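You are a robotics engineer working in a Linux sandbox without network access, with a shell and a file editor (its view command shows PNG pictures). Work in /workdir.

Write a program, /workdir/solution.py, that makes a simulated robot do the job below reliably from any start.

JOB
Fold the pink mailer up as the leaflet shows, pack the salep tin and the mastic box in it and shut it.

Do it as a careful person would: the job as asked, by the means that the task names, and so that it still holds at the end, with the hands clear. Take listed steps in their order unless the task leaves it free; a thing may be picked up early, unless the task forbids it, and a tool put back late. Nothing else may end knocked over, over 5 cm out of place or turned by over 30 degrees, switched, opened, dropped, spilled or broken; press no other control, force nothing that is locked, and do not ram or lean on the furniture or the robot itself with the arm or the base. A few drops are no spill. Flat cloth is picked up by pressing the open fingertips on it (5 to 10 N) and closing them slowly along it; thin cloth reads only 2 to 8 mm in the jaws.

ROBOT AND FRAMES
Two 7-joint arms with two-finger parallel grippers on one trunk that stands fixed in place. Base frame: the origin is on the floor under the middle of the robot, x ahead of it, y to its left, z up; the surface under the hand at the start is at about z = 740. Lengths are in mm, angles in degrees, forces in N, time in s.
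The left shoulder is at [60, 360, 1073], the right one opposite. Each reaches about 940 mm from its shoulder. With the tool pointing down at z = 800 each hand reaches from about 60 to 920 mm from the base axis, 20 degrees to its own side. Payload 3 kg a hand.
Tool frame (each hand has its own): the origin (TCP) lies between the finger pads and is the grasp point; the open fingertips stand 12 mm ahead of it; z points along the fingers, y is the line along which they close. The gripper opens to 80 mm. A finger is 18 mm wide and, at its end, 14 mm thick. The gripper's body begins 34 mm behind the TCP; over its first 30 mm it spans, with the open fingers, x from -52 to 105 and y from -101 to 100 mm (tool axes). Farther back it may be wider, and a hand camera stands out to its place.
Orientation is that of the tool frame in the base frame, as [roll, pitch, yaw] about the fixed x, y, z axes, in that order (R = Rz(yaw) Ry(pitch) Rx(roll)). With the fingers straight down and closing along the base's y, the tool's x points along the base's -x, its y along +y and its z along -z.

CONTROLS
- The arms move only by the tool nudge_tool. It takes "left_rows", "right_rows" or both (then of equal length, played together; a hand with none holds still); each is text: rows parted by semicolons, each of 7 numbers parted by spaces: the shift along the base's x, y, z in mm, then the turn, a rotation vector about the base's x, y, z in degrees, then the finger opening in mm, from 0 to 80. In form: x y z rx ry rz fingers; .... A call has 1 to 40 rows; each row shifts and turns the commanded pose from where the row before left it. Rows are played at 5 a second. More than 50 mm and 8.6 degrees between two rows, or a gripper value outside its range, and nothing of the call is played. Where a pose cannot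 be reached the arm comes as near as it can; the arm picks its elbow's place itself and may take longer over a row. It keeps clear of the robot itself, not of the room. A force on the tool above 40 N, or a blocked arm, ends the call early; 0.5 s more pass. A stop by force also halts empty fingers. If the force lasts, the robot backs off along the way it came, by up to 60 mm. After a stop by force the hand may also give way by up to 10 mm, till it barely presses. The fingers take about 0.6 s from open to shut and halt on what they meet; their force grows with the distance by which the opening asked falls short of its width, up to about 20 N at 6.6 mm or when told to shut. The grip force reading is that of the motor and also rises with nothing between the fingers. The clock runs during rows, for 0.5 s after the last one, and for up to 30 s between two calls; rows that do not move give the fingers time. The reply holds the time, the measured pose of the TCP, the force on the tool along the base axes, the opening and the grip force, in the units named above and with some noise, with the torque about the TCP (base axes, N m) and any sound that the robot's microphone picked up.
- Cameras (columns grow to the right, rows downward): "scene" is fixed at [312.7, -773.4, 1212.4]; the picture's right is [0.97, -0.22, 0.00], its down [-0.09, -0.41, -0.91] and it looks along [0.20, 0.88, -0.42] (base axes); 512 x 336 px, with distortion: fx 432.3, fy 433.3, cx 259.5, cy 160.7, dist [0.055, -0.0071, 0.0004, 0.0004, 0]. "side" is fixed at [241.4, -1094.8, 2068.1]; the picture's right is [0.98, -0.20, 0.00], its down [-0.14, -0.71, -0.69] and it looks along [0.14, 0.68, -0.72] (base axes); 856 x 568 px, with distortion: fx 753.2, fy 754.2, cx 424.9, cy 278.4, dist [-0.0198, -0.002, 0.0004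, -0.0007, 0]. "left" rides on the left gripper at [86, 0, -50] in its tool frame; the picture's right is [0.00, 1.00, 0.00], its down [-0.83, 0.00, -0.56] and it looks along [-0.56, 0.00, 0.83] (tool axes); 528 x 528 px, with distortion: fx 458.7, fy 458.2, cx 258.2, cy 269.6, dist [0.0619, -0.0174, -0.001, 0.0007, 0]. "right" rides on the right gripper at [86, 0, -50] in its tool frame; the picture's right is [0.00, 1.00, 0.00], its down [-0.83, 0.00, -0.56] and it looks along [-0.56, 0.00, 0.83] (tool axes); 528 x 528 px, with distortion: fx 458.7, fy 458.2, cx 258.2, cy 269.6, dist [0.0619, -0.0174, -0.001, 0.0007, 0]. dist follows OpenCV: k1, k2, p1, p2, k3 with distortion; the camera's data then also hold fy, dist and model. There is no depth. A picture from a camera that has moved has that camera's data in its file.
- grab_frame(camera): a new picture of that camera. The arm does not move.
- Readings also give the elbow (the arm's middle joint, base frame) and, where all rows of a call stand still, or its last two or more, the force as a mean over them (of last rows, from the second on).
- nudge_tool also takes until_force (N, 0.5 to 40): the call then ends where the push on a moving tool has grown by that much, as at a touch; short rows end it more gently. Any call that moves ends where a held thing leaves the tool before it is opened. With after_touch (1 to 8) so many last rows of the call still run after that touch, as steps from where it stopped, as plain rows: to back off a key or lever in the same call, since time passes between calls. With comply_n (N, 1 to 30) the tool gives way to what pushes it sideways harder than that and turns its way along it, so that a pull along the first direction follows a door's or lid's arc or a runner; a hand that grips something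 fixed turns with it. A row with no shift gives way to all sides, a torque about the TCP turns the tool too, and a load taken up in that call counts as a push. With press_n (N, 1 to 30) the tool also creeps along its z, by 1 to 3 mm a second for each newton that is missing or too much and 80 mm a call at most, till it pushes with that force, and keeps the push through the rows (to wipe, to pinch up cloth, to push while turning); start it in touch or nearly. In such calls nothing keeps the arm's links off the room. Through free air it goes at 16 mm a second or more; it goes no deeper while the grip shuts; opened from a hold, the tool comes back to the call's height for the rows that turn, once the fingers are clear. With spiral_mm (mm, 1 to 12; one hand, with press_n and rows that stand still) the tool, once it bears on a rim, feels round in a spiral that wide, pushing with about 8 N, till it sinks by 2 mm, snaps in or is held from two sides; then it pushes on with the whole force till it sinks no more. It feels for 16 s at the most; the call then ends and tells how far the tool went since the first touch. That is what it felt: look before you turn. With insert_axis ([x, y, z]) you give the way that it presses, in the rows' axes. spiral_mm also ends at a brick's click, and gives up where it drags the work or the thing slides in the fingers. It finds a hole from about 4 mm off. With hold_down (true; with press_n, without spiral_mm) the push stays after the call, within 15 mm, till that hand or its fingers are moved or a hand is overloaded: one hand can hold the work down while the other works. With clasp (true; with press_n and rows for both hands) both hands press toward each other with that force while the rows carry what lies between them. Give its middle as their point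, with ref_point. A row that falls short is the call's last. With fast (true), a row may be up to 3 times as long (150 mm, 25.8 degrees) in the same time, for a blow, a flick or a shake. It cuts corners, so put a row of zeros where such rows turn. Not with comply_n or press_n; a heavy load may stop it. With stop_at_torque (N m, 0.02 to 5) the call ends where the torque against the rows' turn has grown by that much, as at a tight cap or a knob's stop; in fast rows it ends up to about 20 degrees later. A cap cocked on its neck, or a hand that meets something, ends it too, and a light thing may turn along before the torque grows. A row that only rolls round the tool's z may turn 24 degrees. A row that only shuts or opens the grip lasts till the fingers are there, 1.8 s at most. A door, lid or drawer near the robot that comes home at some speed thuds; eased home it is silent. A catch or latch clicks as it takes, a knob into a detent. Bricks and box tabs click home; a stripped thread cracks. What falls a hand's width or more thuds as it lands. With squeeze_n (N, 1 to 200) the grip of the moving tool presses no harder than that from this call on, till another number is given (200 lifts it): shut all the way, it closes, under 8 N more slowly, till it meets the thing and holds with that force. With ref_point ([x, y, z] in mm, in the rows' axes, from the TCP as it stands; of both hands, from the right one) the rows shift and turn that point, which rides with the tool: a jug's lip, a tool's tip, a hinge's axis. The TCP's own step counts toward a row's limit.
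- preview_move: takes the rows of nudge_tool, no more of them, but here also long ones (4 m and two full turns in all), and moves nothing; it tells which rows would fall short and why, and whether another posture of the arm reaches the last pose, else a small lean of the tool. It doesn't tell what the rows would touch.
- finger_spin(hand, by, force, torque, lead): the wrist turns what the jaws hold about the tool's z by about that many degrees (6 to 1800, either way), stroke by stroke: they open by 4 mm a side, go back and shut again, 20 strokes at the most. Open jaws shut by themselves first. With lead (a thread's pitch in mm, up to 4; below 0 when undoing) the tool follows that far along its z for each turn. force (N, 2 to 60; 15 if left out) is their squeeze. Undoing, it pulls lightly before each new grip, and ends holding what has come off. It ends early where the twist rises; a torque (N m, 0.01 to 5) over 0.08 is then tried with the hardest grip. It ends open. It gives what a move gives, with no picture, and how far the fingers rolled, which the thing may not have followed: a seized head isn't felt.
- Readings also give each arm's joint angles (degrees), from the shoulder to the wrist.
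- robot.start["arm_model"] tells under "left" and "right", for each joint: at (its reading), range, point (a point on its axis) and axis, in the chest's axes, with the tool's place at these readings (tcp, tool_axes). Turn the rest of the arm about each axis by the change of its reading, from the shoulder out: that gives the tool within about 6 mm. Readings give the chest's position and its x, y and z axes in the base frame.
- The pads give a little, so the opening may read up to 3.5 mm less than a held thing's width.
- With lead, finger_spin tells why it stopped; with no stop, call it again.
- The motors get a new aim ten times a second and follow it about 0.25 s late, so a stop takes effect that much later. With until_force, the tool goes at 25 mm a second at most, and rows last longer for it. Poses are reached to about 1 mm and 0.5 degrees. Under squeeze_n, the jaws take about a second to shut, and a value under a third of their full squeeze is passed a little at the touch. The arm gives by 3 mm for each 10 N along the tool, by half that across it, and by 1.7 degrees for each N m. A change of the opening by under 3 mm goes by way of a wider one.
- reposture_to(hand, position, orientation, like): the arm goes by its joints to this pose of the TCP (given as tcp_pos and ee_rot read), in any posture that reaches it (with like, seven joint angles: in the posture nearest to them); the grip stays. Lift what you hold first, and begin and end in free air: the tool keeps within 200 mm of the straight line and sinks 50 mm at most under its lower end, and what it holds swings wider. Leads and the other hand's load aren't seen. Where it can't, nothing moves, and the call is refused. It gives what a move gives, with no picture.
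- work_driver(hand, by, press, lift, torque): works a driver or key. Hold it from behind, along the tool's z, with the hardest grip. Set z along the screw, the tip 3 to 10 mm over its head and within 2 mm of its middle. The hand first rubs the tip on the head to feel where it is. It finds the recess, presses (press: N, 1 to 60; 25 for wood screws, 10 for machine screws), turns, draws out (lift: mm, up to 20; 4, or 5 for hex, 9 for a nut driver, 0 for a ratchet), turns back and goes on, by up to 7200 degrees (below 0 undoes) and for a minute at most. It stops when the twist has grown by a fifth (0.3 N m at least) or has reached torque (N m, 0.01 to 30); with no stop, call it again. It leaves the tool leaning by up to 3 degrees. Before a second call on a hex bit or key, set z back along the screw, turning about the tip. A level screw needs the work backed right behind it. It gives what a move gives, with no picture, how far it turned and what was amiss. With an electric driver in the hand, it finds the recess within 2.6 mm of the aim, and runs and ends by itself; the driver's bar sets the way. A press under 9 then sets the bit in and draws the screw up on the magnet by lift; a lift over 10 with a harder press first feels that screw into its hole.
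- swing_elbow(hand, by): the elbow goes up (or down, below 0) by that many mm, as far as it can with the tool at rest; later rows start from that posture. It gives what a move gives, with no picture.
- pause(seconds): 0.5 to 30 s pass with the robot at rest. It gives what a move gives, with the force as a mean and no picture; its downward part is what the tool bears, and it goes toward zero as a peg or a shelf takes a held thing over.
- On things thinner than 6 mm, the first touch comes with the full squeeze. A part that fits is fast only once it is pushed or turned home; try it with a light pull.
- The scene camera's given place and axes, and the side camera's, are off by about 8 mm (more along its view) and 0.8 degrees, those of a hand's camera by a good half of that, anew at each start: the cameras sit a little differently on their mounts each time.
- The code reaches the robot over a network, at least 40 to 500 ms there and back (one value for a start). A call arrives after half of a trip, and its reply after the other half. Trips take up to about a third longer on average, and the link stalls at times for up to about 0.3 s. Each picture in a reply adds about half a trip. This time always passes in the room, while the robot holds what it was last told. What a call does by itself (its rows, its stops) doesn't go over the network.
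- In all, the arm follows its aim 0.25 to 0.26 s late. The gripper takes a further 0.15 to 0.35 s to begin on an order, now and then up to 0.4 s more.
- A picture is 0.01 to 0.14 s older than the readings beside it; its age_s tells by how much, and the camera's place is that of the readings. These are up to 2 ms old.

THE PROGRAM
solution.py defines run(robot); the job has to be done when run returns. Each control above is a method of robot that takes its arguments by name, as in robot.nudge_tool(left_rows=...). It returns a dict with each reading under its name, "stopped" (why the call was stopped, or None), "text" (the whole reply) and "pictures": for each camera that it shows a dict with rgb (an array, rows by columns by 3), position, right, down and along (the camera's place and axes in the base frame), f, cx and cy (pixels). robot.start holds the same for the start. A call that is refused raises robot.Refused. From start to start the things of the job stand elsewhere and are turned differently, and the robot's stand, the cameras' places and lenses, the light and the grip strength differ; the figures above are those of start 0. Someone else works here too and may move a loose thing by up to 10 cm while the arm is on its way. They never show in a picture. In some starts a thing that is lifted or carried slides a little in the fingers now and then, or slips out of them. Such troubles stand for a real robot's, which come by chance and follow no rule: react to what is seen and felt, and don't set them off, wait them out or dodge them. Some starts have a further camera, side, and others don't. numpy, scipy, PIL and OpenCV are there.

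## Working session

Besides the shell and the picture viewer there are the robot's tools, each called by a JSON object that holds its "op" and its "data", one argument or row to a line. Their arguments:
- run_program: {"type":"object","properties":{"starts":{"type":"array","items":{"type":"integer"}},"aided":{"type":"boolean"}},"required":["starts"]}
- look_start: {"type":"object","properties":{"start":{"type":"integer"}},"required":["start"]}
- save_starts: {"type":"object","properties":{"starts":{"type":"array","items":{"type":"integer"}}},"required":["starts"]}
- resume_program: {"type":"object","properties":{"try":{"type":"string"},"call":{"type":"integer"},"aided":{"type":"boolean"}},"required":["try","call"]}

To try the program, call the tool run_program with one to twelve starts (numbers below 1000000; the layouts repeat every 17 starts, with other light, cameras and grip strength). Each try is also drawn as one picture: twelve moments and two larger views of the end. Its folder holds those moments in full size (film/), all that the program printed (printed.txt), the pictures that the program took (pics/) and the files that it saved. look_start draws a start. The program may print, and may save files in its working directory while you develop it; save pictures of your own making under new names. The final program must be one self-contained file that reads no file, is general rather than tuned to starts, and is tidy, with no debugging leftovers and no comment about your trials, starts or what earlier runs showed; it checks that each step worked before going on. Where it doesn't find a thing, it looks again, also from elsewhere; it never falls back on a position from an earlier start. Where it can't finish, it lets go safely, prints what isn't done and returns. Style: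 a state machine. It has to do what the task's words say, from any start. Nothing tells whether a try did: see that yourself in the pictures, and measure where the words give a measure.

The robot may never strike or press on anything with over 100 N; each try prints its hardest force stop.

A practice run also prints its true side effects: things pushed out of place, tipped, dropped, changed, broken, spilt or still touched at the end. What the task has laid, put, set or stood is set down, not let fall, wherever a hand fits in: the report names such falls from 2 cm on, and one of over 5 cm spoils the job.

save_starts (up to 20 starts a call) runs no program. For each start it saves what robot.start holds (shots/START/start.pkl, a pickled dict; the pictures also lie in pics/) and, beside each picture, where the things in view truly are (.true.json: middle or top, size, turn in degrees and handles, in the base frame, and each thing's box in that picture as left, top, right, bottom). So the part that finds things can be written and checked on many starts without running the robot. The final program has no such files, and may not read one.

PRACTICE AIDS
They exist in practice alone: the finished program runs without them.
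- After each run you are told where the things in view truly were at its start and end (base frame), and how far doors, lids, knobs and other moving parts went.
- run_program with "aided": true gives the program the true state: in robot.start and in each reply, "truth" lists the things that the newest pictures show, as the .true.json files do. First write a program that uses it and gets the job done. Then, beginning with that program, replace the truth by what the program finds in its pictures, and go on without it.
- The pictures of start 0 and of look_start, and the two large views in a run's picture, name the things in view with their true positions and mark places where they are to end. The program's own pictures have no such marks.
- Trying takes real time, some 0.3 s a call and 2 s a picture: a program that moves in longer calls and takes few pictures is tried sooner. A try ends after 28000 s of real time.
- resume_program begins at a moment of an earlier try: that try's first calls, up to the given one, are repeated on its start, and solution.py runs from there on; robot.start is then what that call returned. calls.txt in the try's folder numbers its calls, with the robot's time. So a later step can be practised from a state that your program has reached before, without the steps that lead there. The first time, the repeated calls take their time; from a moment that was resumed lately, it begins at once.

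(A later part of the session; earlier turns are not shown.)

```bash
cd /workdir; cat src/d_job.py
```

```text
# ---------------------------------------------------------------------------------------------- the job

Load = namedtuple('Load', 'side item grasp')


def rim(crease, radius, angle, y=0.0):
    """A point on the underside of a flap that has come up by angle about its crease in the table's plane."""
    return (crease + radius * cos(angle) + SKIN * sin(angle), y, SKIN + radius * sin(angle) - SKIN * cos(angle))


class Job:
    """The steps. Each ends with a look at its result, and raises Setback if something goes wrong on the way.

    The lead hand is the one on the lid's side of the blank once that lies across the robot. Steps that are done on
    both sides of the mailer take which: 1 for the side of the lead hand, -1 for the other.
    """

    def __init__(self, robot):
        self.arms = Arms(robot)
        self.eyes = Eyes()
        self.mailer = make_mailer()
        self.tin, self.mastic = make_item('salep tin', 'teal', 95, 56, 3), make_item('mastic box', 'yellow', 80, 50)
        self.lead = None
        self.flat_place = None
        self.load = None

    @property
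    def box(self):
        return self.mailer.frame

    @property
    def across(self):
        """The mailer's frame, turned so that x runs towards the front wall and the lid, one for each hand."""
        return self.box.turned(90 * self.lead)

    @property
    def lid_is_up(self):
        return self.angle('back') > 45

    def angle(self, *hinges):
        return sum(self.mailer.angles[hinge] for hinge in hinges)

    # ------------------------------------------------------------------ looking

    def view(self, side):
        hands = {hand: self.arms.measured(hand).opened(self.arms.opening(hand)) for hand in NAME}
        return self.eyes.view(side, self.arms.picture(side), hands)

    def views_from(self, poses):
        self.arms.go({side: [pose.opened(80)] for side, pose in poses.items()}, wait=2)
        return [self.view(side) for side in poses]

    def sees(self, thing, poses):
        views = self.views_from(poses)
        return self.eyes.follow(thing, views) or self.eyes.find(thing, views)

    def seek(self, *things):
        """Looks over the table from one place after another until the things are found."""
        missing = list(things)
        for x, y, lean in ((540, 260, 0), (540, 400, 22), (680, 240, 10), (420, 240, 10), (680, 420, 22), (420, 420, 22)):
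            views = self.views_from({side: Pose(vec(x, -y * side, TABLE + 330), -90 * side, lean) for side in NAME})
            missing = [thing for thing in missing if not self.eyes.find(thing, views)]
            if not missing:
                return
        raise Setback(f'the {missing[0].name} is nowhere to be seen')

    def vantage(self, side, ahead, height, az=-90.0, lean=0.0):
        x, y, _ = self.box.point(0, 10 if self.lid_is_up else 80)
        return Frame(x, y, -90).pose(side, (170, ahead, height), az + 90, lean)

    def look(self, sides=None):
        """Measures the mailer anew with the hands that are free, and from other places if that fails."""
        arms = self.arms
        sides = sides or [side for side in NAME if side not in arms.holding]
        arms.go({side: arms.way_home(side) for side in sides})
        for ahead, height in ((0, 270 if self.lid_is_up else 230), (-60, 290), (0, 330)):
            if self.sees(self.mailer, {side: self.vantage(side, ahead, height) for side in sides}):
                return
        raise Setback('the mailer cannot be made out')

    def trace(self, side, item):
        """Looks for an item that has left the hand: in the mailer, and then on the table."""
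        item.floor, seen = CARD, False
        if self.lid_is_up:
            self.arms.settle(-side)
            seen = any(self.sees(item, {side: self.box.pose(side, (x, 13, 280), -90, 15)}) for x in (0, 60))
            self.arms.settle(side)
        if not seen:
            self.seek(item)
        self.load = None

    # ------------------------------------------------------------------ after a setback

    def put_back(self, side, grasp):
        x, y, _ = self.box.local(self.arms.aim[side].p)
        if self.lid_is_up and side * x < 200:
            way = ((side * x, y, 95), (side * x, -27, 95), (215, -30, 95), (215, -30, 36))
            self.arms.go({side: [self.over_floor(side, *at) for at in way]}, step=30)
        self.arms.go({side: [grasp.up(18)]}, step=30)
        self.set_down(side, grasp)

    def retreat(self):
        """Puts back what is being carried and takes both hands away from their work to their resting places."""
        arms = self.arms
        arms.holding.clear()
        if self.load and self.has(self.load.side, self.load.item):
            self.put_back(self.load.side, self.load.grasp)
        for side in NAME:
            arms.move({side: [arms.aim[side].opened(max(arms.aim[side].grip, 30))]}, wait=2, squeeze_n=200)
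            arms.move({side: [arms.aim[side].drawn_back(15), arms.aim[side].drawn_back(50).up(20)]}, step=15)
            arms.settle(side)

    def recover(self):
        self.retreat()
        if self.mailer.frame:
            self.look()
        if self.load:
            self.trace(self.load.side, self.load.item)

    # ------------------------------------------------------------------ making room

    def survey(self):
        self.seek(self.mailer, self.tin, self.mastic)
        self.lead = RIGHT if cos(self.box.yaw) < 0 else LEFT
        self.flat_place = Frame(float(np.clip(self.box.x, 530, 600)), 50 * self.lead, 90 + 90 * self.lead)

    def obstacles(self):
        return [item for item in (self.tin, self.mastic) if self.in_the_way(item.frame.x, item.frame.y)]

    def in_the_way(self, x, y):
        """Whether an item at this place would lie where the blank is turned or the hands work."""
        frames = [self.box.towards(self.flat_place, k) for k in np.linspace(0, 1, 11)]
        corners = np.array([frame.point(*c)[:2] for frame in frames for c in self.mailer.flat_corners])
        return np.hypot(x - self.flat_place.x, y) < 370 or np.linalg.norm(corners - (x, y), axis=1).min() < 65

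    def pick(self, item, az_wanted):
        """Takes an item from the table. Gives the hand and the pose in which it was gripped."""
        arms, side = self.arms, item.side

        def above(z):
            az = min((item.frame.yaw, item.frame.yaw + 180), key=lambda a: abs(wrap(a + az_wanted * side)))
            return Pose(item.frame.point(0, 0, z) + max(0, z - 70) / 2 * vec(cos(az), sin(az), 0), az, grip=80)

        arms.go({-side: arms.way_home(-side)})
        height = 170
        for _ in range(8):
            before = item.frame.point(0, 0)
            if not self.sees(item, {side: above(height)}):
                if height > 70:
                    self.seek(item)
                    arms.settle(-side)
                height = 170
            elif self.lid_is_up and abs(self.box.local(item.frame.point(0, 0))[0]) < 195:
                self.draw_away(side, item)
                height = 170
            elif height > 70 or np.linalg.norm(item.frame.point(0, 0) - before) > 8:
                height = 70
            else:
                break
        else:
            raise Setback(f'the {item.name} does not stay in view')
        grasp = above(GRIP_HEIGHT).opened(0)
        arms.go({side: [above(36)]})
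        require(not arms.move({side: [grasp.opened(80)]}, step=5, until_force=8), f'a finger came down on the {item.name}')
        self.load = Load(side, item, grasp)
        arms.grip(side, 0, wait=4)
        require(self.has(side, item), f'the fingers missed the {item.name}')
        return side, grasp

    def draw_away(self, side, item):
        """Slides an item under a fingertip from beside the mailer to where the hand has room to take it."""
        arms = self.arms
        x, y, _ = self.box.local(item.frame.point(0, 0))
        require(not self.is_inside(item), f'the {item.name} cannot be reached')
        top = self.box.pose(side, (side * x, y, ITEM_HEIGHT), -90, 0, -15, 0, ref=(0, -FINGER, TIP))
        out = self.box.along(side * 230 - x, 0)
        arms.go({side: [top.up(80).moved(out), top.up(50), top.up(15)]}, step=30)
        arms.move({side: [top.up(2)]}, step=4, until_force=5)
        arms.move({side: [arms.aim[side]]}, wait=5, press_n=4, insert_axis=DOWN)
        arms.go({side: [arms.aim[side].moved(out)]}, step=4, press_n=4, insert_axis=DOWN)
        arms.go({side: [arms.aim[side].up(z) for z in (4, 25, 110)]})
        item.frame = Frame(*(item.frame.point(0, 0) + out)[:2], item.frame.yaw)

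    def has(self, side, item):
        return abs(self.arms.opening(side) - item.width + 1.5) < 4

    def carry(self, side, item, way, **options):
        self.arms.go({side: way}, **options)
        require(self.has(side, item), f'the {item.name} slipped out of the fingers')

    def set_down(self, side, pose):
        """Lowers what the hand holds until it stands on the table at pose, and lets go."""
        arms = self.arms
        arms.go({side: [pose.up(12)]}, step=30)
        arms.move({side: [pose.up(0.5)]}, step=4, wait=1, until_force=4)
        arms.grip(side, 80, wait=3)
        arms.go({side: [arms.aim[side].up(120)]})

    def clear(self):
        """Moves the two items to the sides if they lie in the way."""
        for item in self.obstacles():
            side, grasp = self.pick(item, 90)
            x = self.flat_place.x
            y = next(y for y in -side * np.arange(380, 800, 20) if not self.in_the_way(x, y))
            spot = Pose(vec(x, y, grasp.p[2]), 0 if cos(grasp.az) > 0 else 180, grip=0)
            self.carry(side, item, [grasp.up(18), spot.up(18)], step=30, wait=1)
            self.set_down(side, spot)
            item.frame, self.load = Frame(x, y, spot.az), None
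            self.arms.settle(side)

    def lies_across(self):
        goal, box = self.flat_place, self.box
        return abs(wrap(goal.yaw - box.yaw)) < 10 and abs(goal.x - box.x) < 25 and abs(goal.y - box.y) < 40

    def turn(self):
        """Slides the blank under two fingertips until it lies across the robot."""
        self.look()
        for _ in range(3):
            if not self.lies_across():
                self.slide(self.box, self.flat_place)
                self.look()

    def slide(self, start, goal):
        arms = self.arms
        spot = max(product((-112, 112), (-55, 55)), key=lambda p: min(frame.along(*p)[1] for frame in (start, goal)))

        def at(k, side):
            frame = start.towards(goal, k)
            out = -side * frame.along(*spot)
            return Pose(frame.point(0, 0, CARD + TIP) + out, heading(*out[:2]), grip=0)

        arms.go({side: [at(0, side).up(120)] for side in NAME})
        arms.go({side: [at(0, side).up(z) for z in (15, 6, 2)] for side in NAME}, step=25, wait=2)
        arms.move({side: [arms.aim[side]] for side in NAME}, wait=5, press_n=5, insert_axis=DOWN)
        length = max(sum(np.linalg.norm(at(k + 0.1, side).p - at(k, side).p) for k in np.arange(0, 1.1, 0.1))
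                     for side in NAME)
        arms.go({side: [at(k, side).up(arms.aim[side].p[2] - at(k, side).p[2])
                        for k in sweep(0, 1.12, int(length / 3) + 1)] for side in NAME},
                press_n=5, insert_axis=DOWN)
        arms.go({side: [arms.aim[side].up(z) for z in (4, 25, 110)] for side in NAME})
        self.mailer.frame = goal

    def calibrate(self):
        """Finds how the cameras sit on the hands, from views of the flat blank from several directions."""
        views = []
        for place in ((-70, 230, -165, 0), (0, 170, -90, 15), (70, 230, -20, 0), (0, 230, -90, 0)):
            views += self.views_from({side: self.vantage(side, *place) for side in NAME})
        self.eyes.calibrate(self.mailer, views)
        for side in NAME:
            self.arms.settle(side)

    # ------------------------------------------------------------------ front and back

    def pry(self, side, pose_at, radius, force, inward):
        """With a finger on the table beside the card's edge, presses against that edge.

        Gives how far from the expected place the edge was felt, and how far the arm gives under the force.
        """
        arms = self.arms
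        arms.go({side: [arms.aim[side].moved(4.5 * inward)]}, step=2, wait=3)
        arms.bear(side, force * inward + vec(0, 0, -0.5), tries=7)
        require(-arms.force(side) @ inward > 0.6 * force, 'the finger found no edge')
        error = (arms.measured(side).p - pose_at(0, radius).p) @ inward
        give = (arms.aim[side].p - arms.measured(side).p) @ inward
        return inward * (min(error, 0) + max(error - 1, 0)), give

    def lift_flap(self, side, hinge, crease, radius):
        """Brings a flap of the flat blank up by its edge, far enough for a finger to get under it."""
        arms = self.arms
        for force in (8.5, 9.5, 10.5):
            if self.angle(hinge) > 16:
                return
            frame = self.across
            inward = frame.along(-side, 0)

            def edge(a, r):
                return frame.pose(side, rim(crease, r, a, 24), 90, 0, np.interp(a, (16, 52), (-1, 18)), 0,
                                  ref=(0, -FINGER, TIP))

            beside = edge(0, radius + 5)
            hold = frame.pose(-side, (88 - crease, 8, 0), 0, -27, grip=80, ref=OUTER_EDGE)
            self.mailer.expect({hinge: 24})
            arms.go({side: [beside.up(110)]})
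            arms.go({-side: [hold.up(110)]})
            arms.go({side: [beside.up(25)], -side: [hold.up(25)]}, wait=1)
            arms.touch(side, beside)
            arms.hold(-side, hold, 18, -3.5 * inward)
            error, give = self.pry(side, edge, radius, force, inward)
            arms.go({side: [edge(a, radius - np.interp(a, (40, 60), (give, 10))).moved(error)
                            for a in sweep(0, 60, 15)]}, wait=1)
            arms.go({side: [edge(50, radius - 6), edge(40, radius + 2), edge(40, radius + 22)]}, step=15)
            arms.go({-side: [hold.up(4), hold.up(30)]}, step=15)
            arms.holding.clear()
            self.look()
        require(self.angle(hinge) > 16, f'the {hinge} does not come up')

    def crease_wall(self, side, frame, target):
        """Presses the wall under the fingertips down to the target angle, so that it springs back to upright."""
        arms, inward = self.arms, frame.along(-side, 0)
        for _ in range(14):
            pose, force = arms.measured(side), arms.force(side)
            x, _, z = frame.local(pose.p + pose.R.apply(INNER_EDGE))
            u, w = side * x - HALF_Y, z - SKIN
            angle = heading(u, w) + np.degrees(SKIN / np.hypot(u, w))
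            if angle > target - 0.7:
                break
            down = np.clip(min(0.8 * (target - angle), 0.5 * (17 - force[2])), 0, 4)
            shift = vec(0, 0, -down) + 0.4 * (0.3 * force[2] + 1 + force @ inward) * inward
            arms.go({side: [arms.aim[side].moved(shift)]}, step=2.5, wait=7)
        arms.go({side: [arms.aim[side].up(0.4 * max(0, force[2] - 8))]}, wait=25)
< truncated lines 311-542 >
...s."""
        arms = self.arms

        def astride(z, grip=0, tilt=0):
            return self.box.pose(side, (85 - np.interp(grip, (12, 30), (0, 7)), 0, z), -90, -12, tilt, grip)

        arms.go({side: [astride(35, 30, 8), astride(33, 28, 16)]}, wait=2)
        for _ in range(3):
            arms.move({side: [astride(32, tilt=16)]}, wait=6, squeeze_n=200)
            arms.move({side: [astride(35)]}, turn=4, wait=4)
            if arms.opening(side) < 11:
                break
            arms.move({side: [astride(35)]}, wait=4, squeeze_n=5)
            arms.move({side: [astride(32, tilt=16)]}, turn=4, wait=1)
        arms.move({side: [astride(35)]}, wait=4, squeeze_n=6)
        for z in (33, 30, 27, 24, 21):
            arms.move({side: [astride(z)]}, wait=4)
            if arms.force(side)[2] > 22:
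                break
        arms.move({side: [arms.aim[side].opened(70)]}, wait=3, squeeze_n=200)
        arms.go({side: [astride(50).opened(70), astride(110).opened(70)]})

    def fold_side(self, which):
        side = which * self.lead
        self.get_ready(side, ELBOW_IN)
        self.mailer.expect({('outer', side): 90, ('top', side): 90, ('inner', side): 90},
                           {('front ear', side): 90, ('back ear', side): 90, 'front': 86, 'back': 85})
        self.roll_in(side)
        self.latch(side)
        self.look()

    def lid_hinge(self):
        """Where the lid's crease lies, as y and z in the mailer's frame."""
        return vec(HALF_Y, SKIN) + BACK * vec(cos(self.angle('back')), sin(self.angle('back')))

    def fold_wing(self, which):
        """Sweeps a wing of the upright lid forward and pinches it against the lid."""
        arms, side = self.arms, which * self.lead
        self.get_ready(side, ELBOW_UP)
        box, out = self.box, self.box.along(45 * side, 0)
        lid_y = self.lid_hinge()[0] + 46 * cos(self.angle('back', 'lid'))

        def wing(a):
            r, corner = np.interp(a, (70, 100), (37, 31)), np.interp(a, (70, 100), (FINGER, 0))
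            at = (WING_X + r * cos(a) + SKIN * sin(a), lid_y - r * sin(a) + SKIN * cos(a), np.interp(a, (50, 100), (102, 112)))
            return box.pose(side, at, 0, -66, grip=36, ref=(-9, 18 + corner, TIP))

        gap = CARD + 30 * sin(156)
        pinch = box.pose(side, (WING_X + 30 * cos(156), lid_y + SKIN - gap / 2, 112), 0, -66, grip=36, ref=INNER_EDGE)
        self.mailer.expect({('wing', side): 89, 'back': 89, 'lid': 0})
        arms.go({side: [wing(-14).moved(2 * out).up(60), wing(-14).moved(out), wing(-14)]}, step=35)
        arms.go({side: [wing(a) for a in sweep(-14, 125, 21)]}, step=8, wait=1)
        arms.go({side: [pinch]}, step=5, wait=1)
        arms.grip(side, gap, wait=28)
        arms.grip(side, 36)
        arms.go({side: [wing(a) for a in (125, 110, 95, 80)] + [wing(80).moved(out)]}, step=12)
        self.look()

    def fold_tuck(self):
        """Takes the tuck flap from above and bends it forward against the lid."""
        arms, side = self.arms, -self.lead
        self.get_ready(side, ELBOW_OUT)
        box, hinge, upright = self.box, self.lid_hinge(), self.angle('back', 'lid')

        def pinch(lid, flap, grip=0):
            y, z = hinge + LID * vec(cos(lid), sin(lid)) + (TUCK - 8) * vec(cos(flap), sin(flap))
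            return box.pose(side, (0, y, z), 0, 0, flap - 90, grip)

        flap = upright + self.angle('tuck')
        ready = pinch(upright, flap, 50)
        self.mailer.expect({'back': 84, 'lid': -17, 'tuck': 50})
        arms.go({side: [ready.drawn_back(45).moved(box.along(150 * side, 0)), ready.drawn_back(45)]})
        arms.go({side: [ready]}, step=15, wait=1)
        arms.grip(side, 0, wait=3)
        require(arms.opening(side) > 1.5, 'the fingers missed the tuck flap')
        arms.go({side: [pinch(upright + k * (40 - upright), flap + k * (148 - flap)) for k in sweep(0, 1, 14)]},
                step=15, wait=1)
        arms.wait(5)
        arms.go({side: [pinch(40 + 28 * k, 148 - 28 * k) for k in sweep(0, 1, 5)]}, step=15, wait=1)
        arms.grip(side, 50)
        at = arms.aim[side]
        arms.go({side: [at.drawn_back(45), replace(at, tilt=0).up(70).moved(box.along(150 * side, -20))]})
        arms.let_go(-side)
        arms.settle(side)
        self.look()

    # ------------------------------------------------------------------ packing and shutting

    def is_inside(self, item):
        x, y, _ = self.box.local(item.frame.point(0, 0))
        return abs(x) < HALF_X and abs(y) < HALF_Y

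    def over_floor(self, side, x, y, z):
        return self.box.pose(side, (x, y, z), -90)

    def stow(self, side, item, grasp, x, height):
        """Carries the item in over the side wall, in front of the wing, and sets it down across the floor."""
        arms, at = self.arms, partial(self.over_floor, side)
        self.carry(side, item, [grasp.up(18), at(215, -30, 36)], step=30, wait=1)
        self.look([-side])
        self.carry(side, item, [at(215, -30, 95), at(x, -25, 95), at(x, 2, 85)], step=30, wait=1)
        item.frame, item.floor = Frame(*arms.aim[side].p[:2], arms.aim[side].az), 85 - GRIP_HEIGHT
        self.eyes.follow(item, [self.view(side)])
        y = 4.5 - self.box.local(item.frame.point(0, 0))[1] + self.box.local(arms.measured(side).p)[1]
        item.floor = CARD
        arms.move({side: [at(x, y, 85), at(x, y, height)]}, step=6, wait=1, until_force=8)
        require(arms.measured(side).p[2] < TABLE + 45, f'the {item.name} does not go in')
        arms.grip(side, item.width + 6, wait=4)
        arms.go({side: [at(x, y, 48)]}, step=8)
        item.frame = Frame(*at(x, 4, 0).p[:2], arms.aim[side].az)

    def leave(self, side, item):
        self.arms.go({side: [self.over_floor(side, *at) for at in ((0, 0, 60), (0, -30, 100), (220, -30, 130))]})
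        self.look()
        self.trace(side, item)

    def pack_tin(self):
        """Sets the tin down in the mailer and pushes it on towards the side wall, to make room for the mastic box."""
        side, grasp = self.pick(self.tin, 150)
        self.stow(side, self.tin, grasp, 17, 30)
        for way, step in ((((-29, 48), (-29, 29.5)), 10), (((-6, 29.5), (-10, 29.5)), 4)):
            self.arms.go({side: [self.over_floor(side, x, 3, z).opened(0) for x, z in way]}, step=step, wait=2)
        self.tin.frame = Frame(*self.box.point(35 * side, 4)[:2], self.tin.frame.yaw)
        self.leave(side, self.tin)

    def pack_mastic(self):
        side, grasp = self.pick(self.mastic, 150)
        tin_x = side * self.box.local(self.tin.frame.point(0, 0))[0]
        self.stow(side, self.mastic, grasp, 21 if tin_x < 0 else -21, 33.5)
        self.leave(side, self.mastic)

    def lid_hangs(self):
        """Whether the lid has come to rest half shut, with the tuck flap outside."""
        return 100 < self.angle('back', 'lid') < 152

    def reopen_lid(self):
        """Gets under the tuck flap from the side and swings a hanging lid back up."""
        arms, side = self.arms, self.lead
        if not self.lid_hangs():
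            return
        self.get_ready(side, ELBOW_UP)
        box, hinge, start, tuck = self.box, self.lid_hinge(), self.angle('back', 'lid'), self.angle('tuck')

        def under(lid, x=60):
            flap = lid + tuck
            y, z = hinge + LID * vec(cos(lid), sin(lid)) + 28 * vec(cos(flap), sin(flap)) + 17 * vec(-sin(flap), cos(flap))
            return box.pose(side, (x, y, z), 0, -66, grip=0, ref=(0, 0, TIP))

        self.mailer.expect({'back': 84, 'lid': -12, 'tuck': tuck})
        arms.go({side: [under(start + 4, 170).up(60), under(start + 4, 125)]})
        arms.go({side: [under(start + 4)]}, step=15)
        arms.go({side: [under(lid) for lid in sweep(start, 33, 20)]}, step=15, wait=25)
        arms.go({side: [under(lid) for lid in sweep(33, 85, 8)] + [under(85, 130)]}, step=15)
        self.look()

    def on_lid(self, lid, from_end, tilt, grip):
        """The lead hand with its rear fingertip on the lid, from_end before the tuck flap's crease."""
        y, z = vec(HALF_Y - 1, BACK + SKIN) + (LID - from_end) * vec(cos(lid), sin(lid)) + SKIN * vec(sin(lid), -cos(lid))
        return self.box.pose(self.lead, (0, y, z), 0, 0, tilt, grip, ref=(0, -grip / 2, TIP))

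    def steer_lid(self):
        """Pushes the lid over with the rear finger while the front finger bends the tuck flap and steers it in."""
        arms, side, box, push = self.arms, self.lead, self.box, self.on_lid

        def cradle(lid, tuck, on_tuck, grip):
            """What puts the front fingertip on the tuck flap, on_tuck from its crease."""
            under = on_tuck * sin(tuck) - SKIN * cos(tuck) + SKIN
            behind = np.sqrt(grip ** 2 - under ** 2)
            from_end = behind - on_tuck * cos(tuck) - SKIN * sin(tuck)
            return lid, from_end, lid - 180 + heading(behind, under), grip

        def through(*marks, steps):
            return [np.array([np.interp(k, range(len(marks)), column) for column in zip(*marks)])
                    for k in sweep(0, len(marks) - 1, steps)]

        start, tuck = self.angle('back', 'lid') - 10, self.angle('tuck')
        ready = push(start, 15, -28, 80)
        arms.go({side: [ready.up(70).moved(box.along(120 * side, -40)), ready.up(60).moved(box.along(0, 5)), ready]},
                step=25, wait=1)
        arms.go({side: [push(*mark, 80) for mark in through((start, 15, -28), (90, 22, -28), (132, 36, -26), steps=18)]},
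                step=8, wait=1)
        for mark in through((132, tuck - 6, 43, 76), (136, 114, 41, 55), steps=6):
            arms.go({side: [push(*cradle(*mark))]}, step=4, wait=1)
        for a, b in (((136, 114, 41), (149, 116, 39)), ((149, 116, 39), (158, 114, 29)), ((158, 114, 29), (166, 106, 15))):
            arms.go({side: [push(*cradle(*mark, 55)) for mark in through(a, b, steps=5)]}, step=4, wait=1)
        arms.go({side: [push(*mark, 55) for mark in through(cradle(166, 106, 15, 55)[:3], (168, 45, -20), (170, 28, -20), steps=10)]},
                step=4, wait=1)

    def shut_lid(self):
        arms, side = self.arms, self.lead
        self.get_ready(side, ELBOW_UP)
        self.mailer.expect({'back': 90, 'lid': 91, 'tuck': 88})
        if self.angle('back', 'lid') < 152:
            self.steer_lid()
        else:
            arms.go({side: [self.on_lid(150, 28, -20, 55).up(z) for z in (60, 0)]})
        for lid in range(172, 192, 2):
            arms.go({side: [self.on_lid(lid, 28, -15, 55)]}, step=4, wait=3)
            if arms.force(side)[2] > (9 if lid > 177 else 6):
                break
        arms.wait(8)
        arms.go({side: [arms.aim[side].up(8), arms.aim[side].up(25)]}, step=3, wait=3)
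        arms.go({side: [arms.aim[side].up(60)]})
        arms.let_go(-side)
        arms.wait(8)
        self.look()


# ---------------------------------------------------------------------------------------------- state machine

@dataclass(frozen=True)
class State:
    task: str
    action: Callable
    achieved: Callable
    then: str
    after_setback: str = None
    tries: int = 3


def folded(least, *hinges):
    """The check that each of these creases stays folded by more than least; ('wing', 1) is on the lead hand's side."""
    def achieved(job):
        return all(job.angle(h if isinstance(h, str) else (h[0], h[1] * job.lead)) > least for h in hinges)
    return achieved


STATES = {
    'survey': State('find the blank and the two items', Job.survey, lambda job: job.lead, 'clear'),
    'clear': State('move the items out of the way', Job.clear, lambda job: not job.obstacles(), 'turn', tries=6),
    'turn': State('turn the blank into place', Job.turn, Job.lies_across, 'calibrate'),
    'calibrate': State('calibrate the hand cameras', Job.calibrate, lambda job: job.eyes.calibrated, 'front'),
    'front': State('fold the front wall up', Job.fold_front, folded(78, 'front'), 'handle', tries=4),
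    'handle': State('bend the tuck flap up', Job.bend_tuck, folded(48, 'tuck'), 'back', tries=4),
    'back': State('fold the back wall up', Job.raise_back, folded(50, 'back'), 'crease'),
    'crease': State('crease the back wall', Job.crease_back, folded(82, 'back'), 'first ears'),
    'first ears': State('turn the first ears in', partial(Job.fold_ears, which=1),
                        folded(60, ('back ear', 1), ('front ear', 1)), 'second ears'),
    'second ears': State('turn the other ears in', partial(Job.fold_ears, which=-1),
                         folded(60, ('back ear', -1), ('front ear', -1)), 'first side'),
    'first side': State('fold the first side wall', partial(Job.fold_side, which=-1),
                        folded(82, ('outer', -1)), 'second side', tries=4),
    'second side': State('fold the other side wall', partial(Job.fold_side, which=1),
                         folded(82, ('outer', 1)), 'first wing', tries=4),
    'first wing': State('fold the first wing', partial(Job.fold_wing, which=1), folded(78, ('wing', 1)), 'second wing'),
    'second wing': State('fold the other wing', partial(Job.fold_wing, which=-1), folded(78, ('wing', -1)), 'tuck'),
    'tuck': State('fold the tuck flap', Job.fold_tuck, folded(35, 'tuck'), 'tin'),
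    'tin': State('pack the salep tin', Job.pack_tin, lambda job: job.is_inside(job.tin), 'mastic', tries=5),
    'mastic': State('pack the mastic box', Job.pack_mastic, lambda job: job.is_inside(job.mastic), 'shut', tries=5),
    'shut': State('shut the lid', Job.shut_lid, lambda job: job.angle('back', 'lid') > 170, 'done',
                  after_setback='reopen', tries=4),
    'reopen': State('open the lid for another try', Job.reopen_lid, lambda job: not job.lid_hangs(), 'tuck'),
}


def work(job, refused, state='survey'):
    """Runs the states. One that is entered anew after a setback is passed over if its aim is seen to be achieved."""
    setbacks, visited = Counter(), set()
    shaken = False
    while state != 'done':
        step = STATES[state]
        try:
            if shaken:
                job.recover()
                shaken = False
            if not (state in visited and step.achieved(job)):
                visited.add(state)
                step.action(job)
                require(step.achieved(job), 'the look afterwards does not show it done')
            state = step.then
        except (Setback, refused) as why:
            print(f'Could not {step.task}: {why}.')
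            setbacks[state] += 1
            if setbacks[state] >= step.tries:
                break
            state, shaken = step.after_setback or state, True
    with suppress(Setback, refused):
        job.retreat()
    left = []
    while state != 'done':
        if not (state in visited and STATES[state].achieved(job)):
            left.append(STATES[state].task)
        state = STATES[state].then
    print(f'Not done: {"; ".join(left)}.' if left else 'The mailer is folded, packed and shut.')


def run(robot):
    work(Job(robot), robot.Refused)
```

```bash
cd /workdir; sed -n 308,545p src/d_job.py
```

```text
            shift = vec(0, 0, -down) + 0.4 * (0.3 * force[2] + 1 + force @ inward) * inward
            arms.go({side: [arms.aim[side].moved(shift)]}, step=2.5, wait=7)
        arms.go({side: [arms.aim[side].up(0.4 * max(0, force[2] - 8))]}, wait=25)

    def push_over(self, side, crease, radius, held_at, start, end, target=None):
        """Gets under a lifted flap and turns it over, while the other hand holds the blank."""
        arms, frame = self.arms, self.across
        inward = frame.along(-side, 0)

        def under(a, r=radius - 10, lean=-25):
            return frame.pose(side, rim(crease, r, a), 0, lean, grip=30, ref=INNER_EDGE)

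        hold = frame.pose(-side, (held_at - crease, 0, 0), 0, -25, grip=70, ref=OUTER_EDGE)
        beside = under(start, radius - 8).moved(-20 * inward)
        arms.go({side: [beside.up(40).moved(-15 * inward)], -side: [hold.up(100), hold.up(25)]})
        arms.go({side: [beside]}, wait=1)
        arms.hold(-side, hold, 16, -2 * inward)
        arms.go({side: [under(a) for a in np.linspace(start, end, 20)]}, step=8, wait=2)
        if target:
            self.crease_wall(side, frame, target)
        back = [under(a, lean=-20) for a in sweep(end, end / 2 - 5, 4)]
        arms.go({side: back + [back[-1].up(50).moved(-20 * inward)]}, step=18)
        arms.go({-side: [hold.up(z) for z in (4, 30, 100)]})
        arms.holding.clear()

    def fold_front(self):
        self.lift_flap(-self.lead, 'front', HALF_Y, FRONT)
        self.mailer.expect({'front': 88}, {('front ear', side): -10 for side in NAME})
        self.push_over(-self.lead, HALF_Y, FRONT, 125, 24, 136, target=149)
        self.look()

    def bend_tuck(self):
        """Bends the tuck flap up: it is the handle by which the lid and the back wall are raised."""
        self.lift_flap(self.lead, 'tuck', HALF_Y + BACK + LID, TUCK)
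        self.mailer.expect({'tuck': 60})
        self.push_over(self.lead, HALF_Y + BACK + LID, TUCK, 95, 21, 120)
        self.look()

    def raise_back(self):
        """Turns the blank by the tuck flap until the lid points away, then swings the lid and the back wall up."""
        arms, side, start = self.arms, self.lead, self.box
        goal = Frame(float(np.clip(self.flat_place.x - 70, 490, 530)), -60 * side, 270)

        def pinch(frame, back, flap, grip=0):
            y, z = vec(HALF_Y, SKIN) + (BACK + LID) * vec(cos(back), sin(back)) + (TUCK - 3.6) * vec(cos(flap), sin(flap))
            return frame.turned(90 * side).pose(side, (y, 28, z), 90, 0, 90 - flap, grip).flipped()

        def flap_at(back):
            return np.interp(back, (0, 80, 142), (92, 92, 120))

        arms.settle(-side)
        flap = self.angle('tuck') + 6
        arms.go({side: [pinch(start, 0, flap, 40).drawn_back(45)]})
        arms.go({side: [pinch(start, 0, flap, 40)]}, step=15, wait=1)
        arms.grip(side, 0, wait=3)
        require(arms.opening(side) > 1.5, 'the fingers missed the tuck flap')
        arms.go({side: [pinch(start.towards(goal, k), 0, np.interp(k, (0, 1 / 3), (flap, 92))).up(5)
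                        for k in np.linspace(0, 1, 18)] + [pinch(goal, 0, 92)]}, step=25, wait=1)
        self.mailer.frame = goal
        require(arms.opening(side) > 1.5, 'the tuck flap slipped out of the fingers')
        self.hold_down(-side)
        self.mailer.expect({'back': 77, 'lid': 1, 'tuck': 2})
        arms.go({side: [pinch(goal, a, flap_at(a)) for a in sweep(0, 142, 25)]}, step=20, wait=1)
        arms.wait(6)
        arms.go({side: [pinch(goal, a, flap_at(a) - 10) for a in sweep(142, 80, 7)]}, step=25, wait=1)
        arms.grip(side, 50)
        arms.go({side: [arms.aim[side].up(40), arms.aim[side].up(40).moved(vec(0, -200 * side, 0))]})
        self.look()

    def crease_back(self):
        arms, side = self.arms, self.lead
        self.hold_down(-side)
        frame = self.across

        def behind(a):
            return frame.pose(side, rim(HALF_Y, 47, a, 34), 0, np.interp(a, (60, 115), (-31, -8)), grip=30,
                              ref=INNER_EDGE)

        ready, aside = behind(35).moved(frame.along(30 * side, 0)), frame.along(0, -250)
        self.mailer.expect({'back': 88}, {('back ear', ear): -13 for ear in NAME})
        arms.settle(side)
        arms.go({side: [ready.moved(aside).up(170), ready.moved(aside).up(20), ready]})
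        arms.go({side: [behind(a) for a in np.linspace(35, 138, 17)]}, step=8, wait=2)
        self.crease_wall(side, frame, 149.5)
        arms.go({side: [behind(a) for a in np.linspace(138, 35, 12)] + [ready]}, step=15)
        arms.go({side: [ready.moved(aside).up(20), ready.moved(aside).up(80)]})
        self.look()

    # ------------------------------------------------------------------ ears, sides, wings and tuck

    def hold_down(self, side):
        """Has a hand hold the mailer: on its side wall if that stands, else on the strip that lies flat."""
        arms = self.arms
        if side in arms.holding:
            return
        arms.settle(side)
        if self.angle(('outer', side)) > 80:
            top = self.box.pose(side, (89.3, -30, 60.6), -29, -33.5, -17.5, grip=0, ref=(-3, 0, TIP))
            arms.go({side: [top.up(50).moved(self.box.along(40 * side, 0)), top.up(25)]}, wait=1)
            arms.hold(side, top, 14, self.box.along(-2 * side, 0))
        else:
            strip = self.box.pose(side, (188, 0, 0), 0, -20, grip=70, ref=OUTER_EDGE)
            arms.go({side: [strip.up(100), strip.up(25)]}, wait=1)
            arms.hold(side, strip, 16)

    def get_ready(self, side, posture):
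        """Makes one hand ready for work on the mailer while the other holds it down."""
        if side in self.arms.holding:
            self.arms.let_go(side)
            self.look()
        if -side not in self.arms.holding:
            self.hold_down(-side)
            self.look()
        self.arms.settle(side, posture)

    def fold_back_ear(self, side):
        arms, box = self.arms, self.box

        def ear(a):
            grip, r = np.interp(a, (40, 90), (78, 36)), np.interp(a, (60, 100), (35, 43))
            at = (EAR_X + r * cos(a) + SKIN * sin(a), 57.5 - r * sin(a) + SKIN * cos(a), 35)
            return box.pose(side, at, -min(a, 90), -27, 0, grip, ref=(-9, -grip / 2, TIP))

        ready, out = ear(-22).moved(box.along(0, 2)), box.along(side * cos(22), sin(22))
        arms.go({side: [ready.moved(70 * out).up(60), ready.moved(45 * out), ready]}, step=30)
        arms.go({side: [ear(a) for a in sweep(-22, 146, 21)]}, wait=1)
        arms.wait(5)
        arms.go({side: [ear(a) for a in sweep(146, 72, 7)]})

    def square_back(self, side):
        """Takes the folded back ear and draws the back wall upright by it."""
        arms = self.arms
        arms.go({side: [self.box.pose(side, (87, 22, 44), -88, -20, grip=30)]})
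        arms.grip(side, 0, wait=5, squeeze_n=3)
        arms.go({side: [self.box.pose(side, (86, 14, 37), -88, -22)]}, step=3, wait=2)
        arms.grip(side, 36, squeeze_n=200)

    def fold_front_ear(self, side):
        arms, box = self.arms, self.box

        def ear(a):
            past = np.interp(a, (88, 105), (0, 1))
            at = (EAR_X + 38 * cos(a) + SKIN * sin(a), -57.5 + 38 * sin(a) - SKIN * cos(a) + 2 * past, 30)
            return box.pose(side, at, -90, -10, -20, 0, ref=(18 * past - 9, FINGER, TIP))

        ready = ear(-25).moved(box.along(0, -10))
        arms.go({side: [ready.up(50), ready]}, step=30)
        arms.go({side: [ear(a) for a in sweep(-25, 150, 20)]}, wait=1)
        arms.wait(5)
        arms.go({side: [ear(a) for a in sweep(150, 68, 8)]})

    def square_front(self, side):
        """Nudges the front wall upright from outside."""
        def at(x, y):
            return self.box.pose(side, (x, y, 45), -90, -15, grip=0, ref=INNER_EDGE)

        self.arms.go({side: [at(115, -55), at(110, -80), at(65, -78)]}, step=25)
        self.arms.go({side: [at(65, -56.5)]}, step=5, wait=3)
        self.arms.go({side: [at(65, -75)]}, step=8)

    def fold_ears(self, which):
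        """Turns in the two ears of one side. That pushes the walls out, so after the last ears they are set right."""
        arms, side = self.arms, which * self.lead
        self.get_ready(side, ELBOW_IN)
        walls = 83 if which > 0 else 88
        self.mailer.expect({('back ear', side): 83, ('front ear', side): 85, 'front': walls, 'back': walls})
        for fold, square in ((self.fold_back_ear, self.square_back), (self.fold_front_ear, self.square_front)):
            fold(side)
            if which < 0:
                square(side)
            arms.go({side: [arms.aim[side].up(45)]})
        self.look()

    def raise_strip(self, side):
        """Lifts the strip of a side by its end until a finger gets under it, and stands it up."""
        arms, box = self.arms, self.box

        def end(a, r, tilt, lean=0, grip=0, depth=0):
            return box.pose(side, rim(HALF_X, r, a), -90, lean, tilt, grip, ref=(0, grip / 2 + FINGER, TIP - depth))

        def under(a, r):
            return end(a, r, np.interp(a, (6, 30), (-4, -25)), np.interp(a, (30, 60), (0, -12)), depth=9).moved(error)

        if self.angle(('outer', side)) < 12:
            beside = end(0, STRIP + 5, 1)
            arms.go({side: [beside.up(60), beside.up(25)]}, wait=1)
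            arms.touch(side, beside)
            error, give = self.pry(side, lambda a, r: end(a, r, 1), STRIP, 5, box.along(-side, 0))
            arms.go({side: [end(a, STRIP - give - a / 20, np.interp(a, (6, 25), (1, -15))).moved(error)
                            for a in sweep(0, 42, 14)]}, wait=1)
            away = end(42, STRIP + 12, -15)
        else:
            error = 0
            away = under(20, STRIP + 14).up(80)
        arms.go({side: [away, under(20, STRIP + 14), under(6, STRIP + 10)]}, step=15, wait=2)
        arms.go({side: [under(a, STRIP - 4) for a in np.interp(range(19), (0, 6, 12, 18), (6, 20, 40, 65))]},
                step=8, wait=1)
        arms.go({side: [end(a, STRIP - 16, -15, -12, 40) for a in np.linspace(70, 92, 6)]}, step=8, wait=1)

    def prop_up(self, side):
        """Pushes a side wall that has sprung out upright with the outer finger, the inner one above its curl."""
        def behind(a, r=55, tilt=-40, grip=60):
            return self.box.pose(side, rim(HALF_X, r, a), -90, -12, tilt, grip, ref=(0, -grip / 2, TIP))

        start = self.angle(('outer', side)) - 14
        ready = behind(start).moved(self.box.along(25 * side, 0))
        self.arms.go({side: [ready.up(70), ready]}, step=30)
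        self.arms.go({side: [behind(a) for a in np.linspace(start, 90, 10)]}, step=8)
        self.arms.go({side: [behind(89, 55 - 12 * k, 28 * k - 40, 60 - 10 * k) for k in sweep(0, 1, 6)]}, wait=1)

    def roll_in(self, side):
        """Stands the strip of a side up and rolls its upper half over the ears and down inside them."""
        arms, box = self.arms, self.box

        def over(a, r, grip, tilt, corner):
            top = vec(HALF_X, SIDE + SKIN) + ROLL * vec(-sin(a / 2), cos(a / 2))
            x, z = top + r * vec(-sin(a), cos(a)) + SKIN * vec(cos(a), sin(a))
            return box.pose(side, (x, 0, z), -90, -12, tilt, grip, ref=(0, grip / 2 + corner, TIP))

        def down(a):
            return over(a, np.interp(a, (80, 120), (38, 43)), np.interp(a, (90, 115, 140, 160), (66, 54, 42, 28)),
                        np.interp(a, (110, 155), (-12, 0)), 0)

        if self.angle(('outer', side), ('top', side), ('inner', side)) > 130:
            self.prop_up(side)
        else:
            self.raise_strip(side)
            arms.go({side: [over(a, 42, 66, -12, FINGER) for a in sweep(0, 80, 10)]}, step=8, wait=1)
            arms.go({side: [down(a) for a in sweep(80, 110, 5)]}, step=8, wait=1)
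        arms.let_go(-side)
        for start, end in ((110, 140), (140, 160)):
            arms.go({side: [down(a) for a in sweep(start, end, 5)]}, step=8, wait=1)

    def latch(self, side):
        """Squeezes the two walls of a side together until the tabs sit in their slots."""
        arms = self.arms

        def astride(z, grip=0, tilt=0):
```

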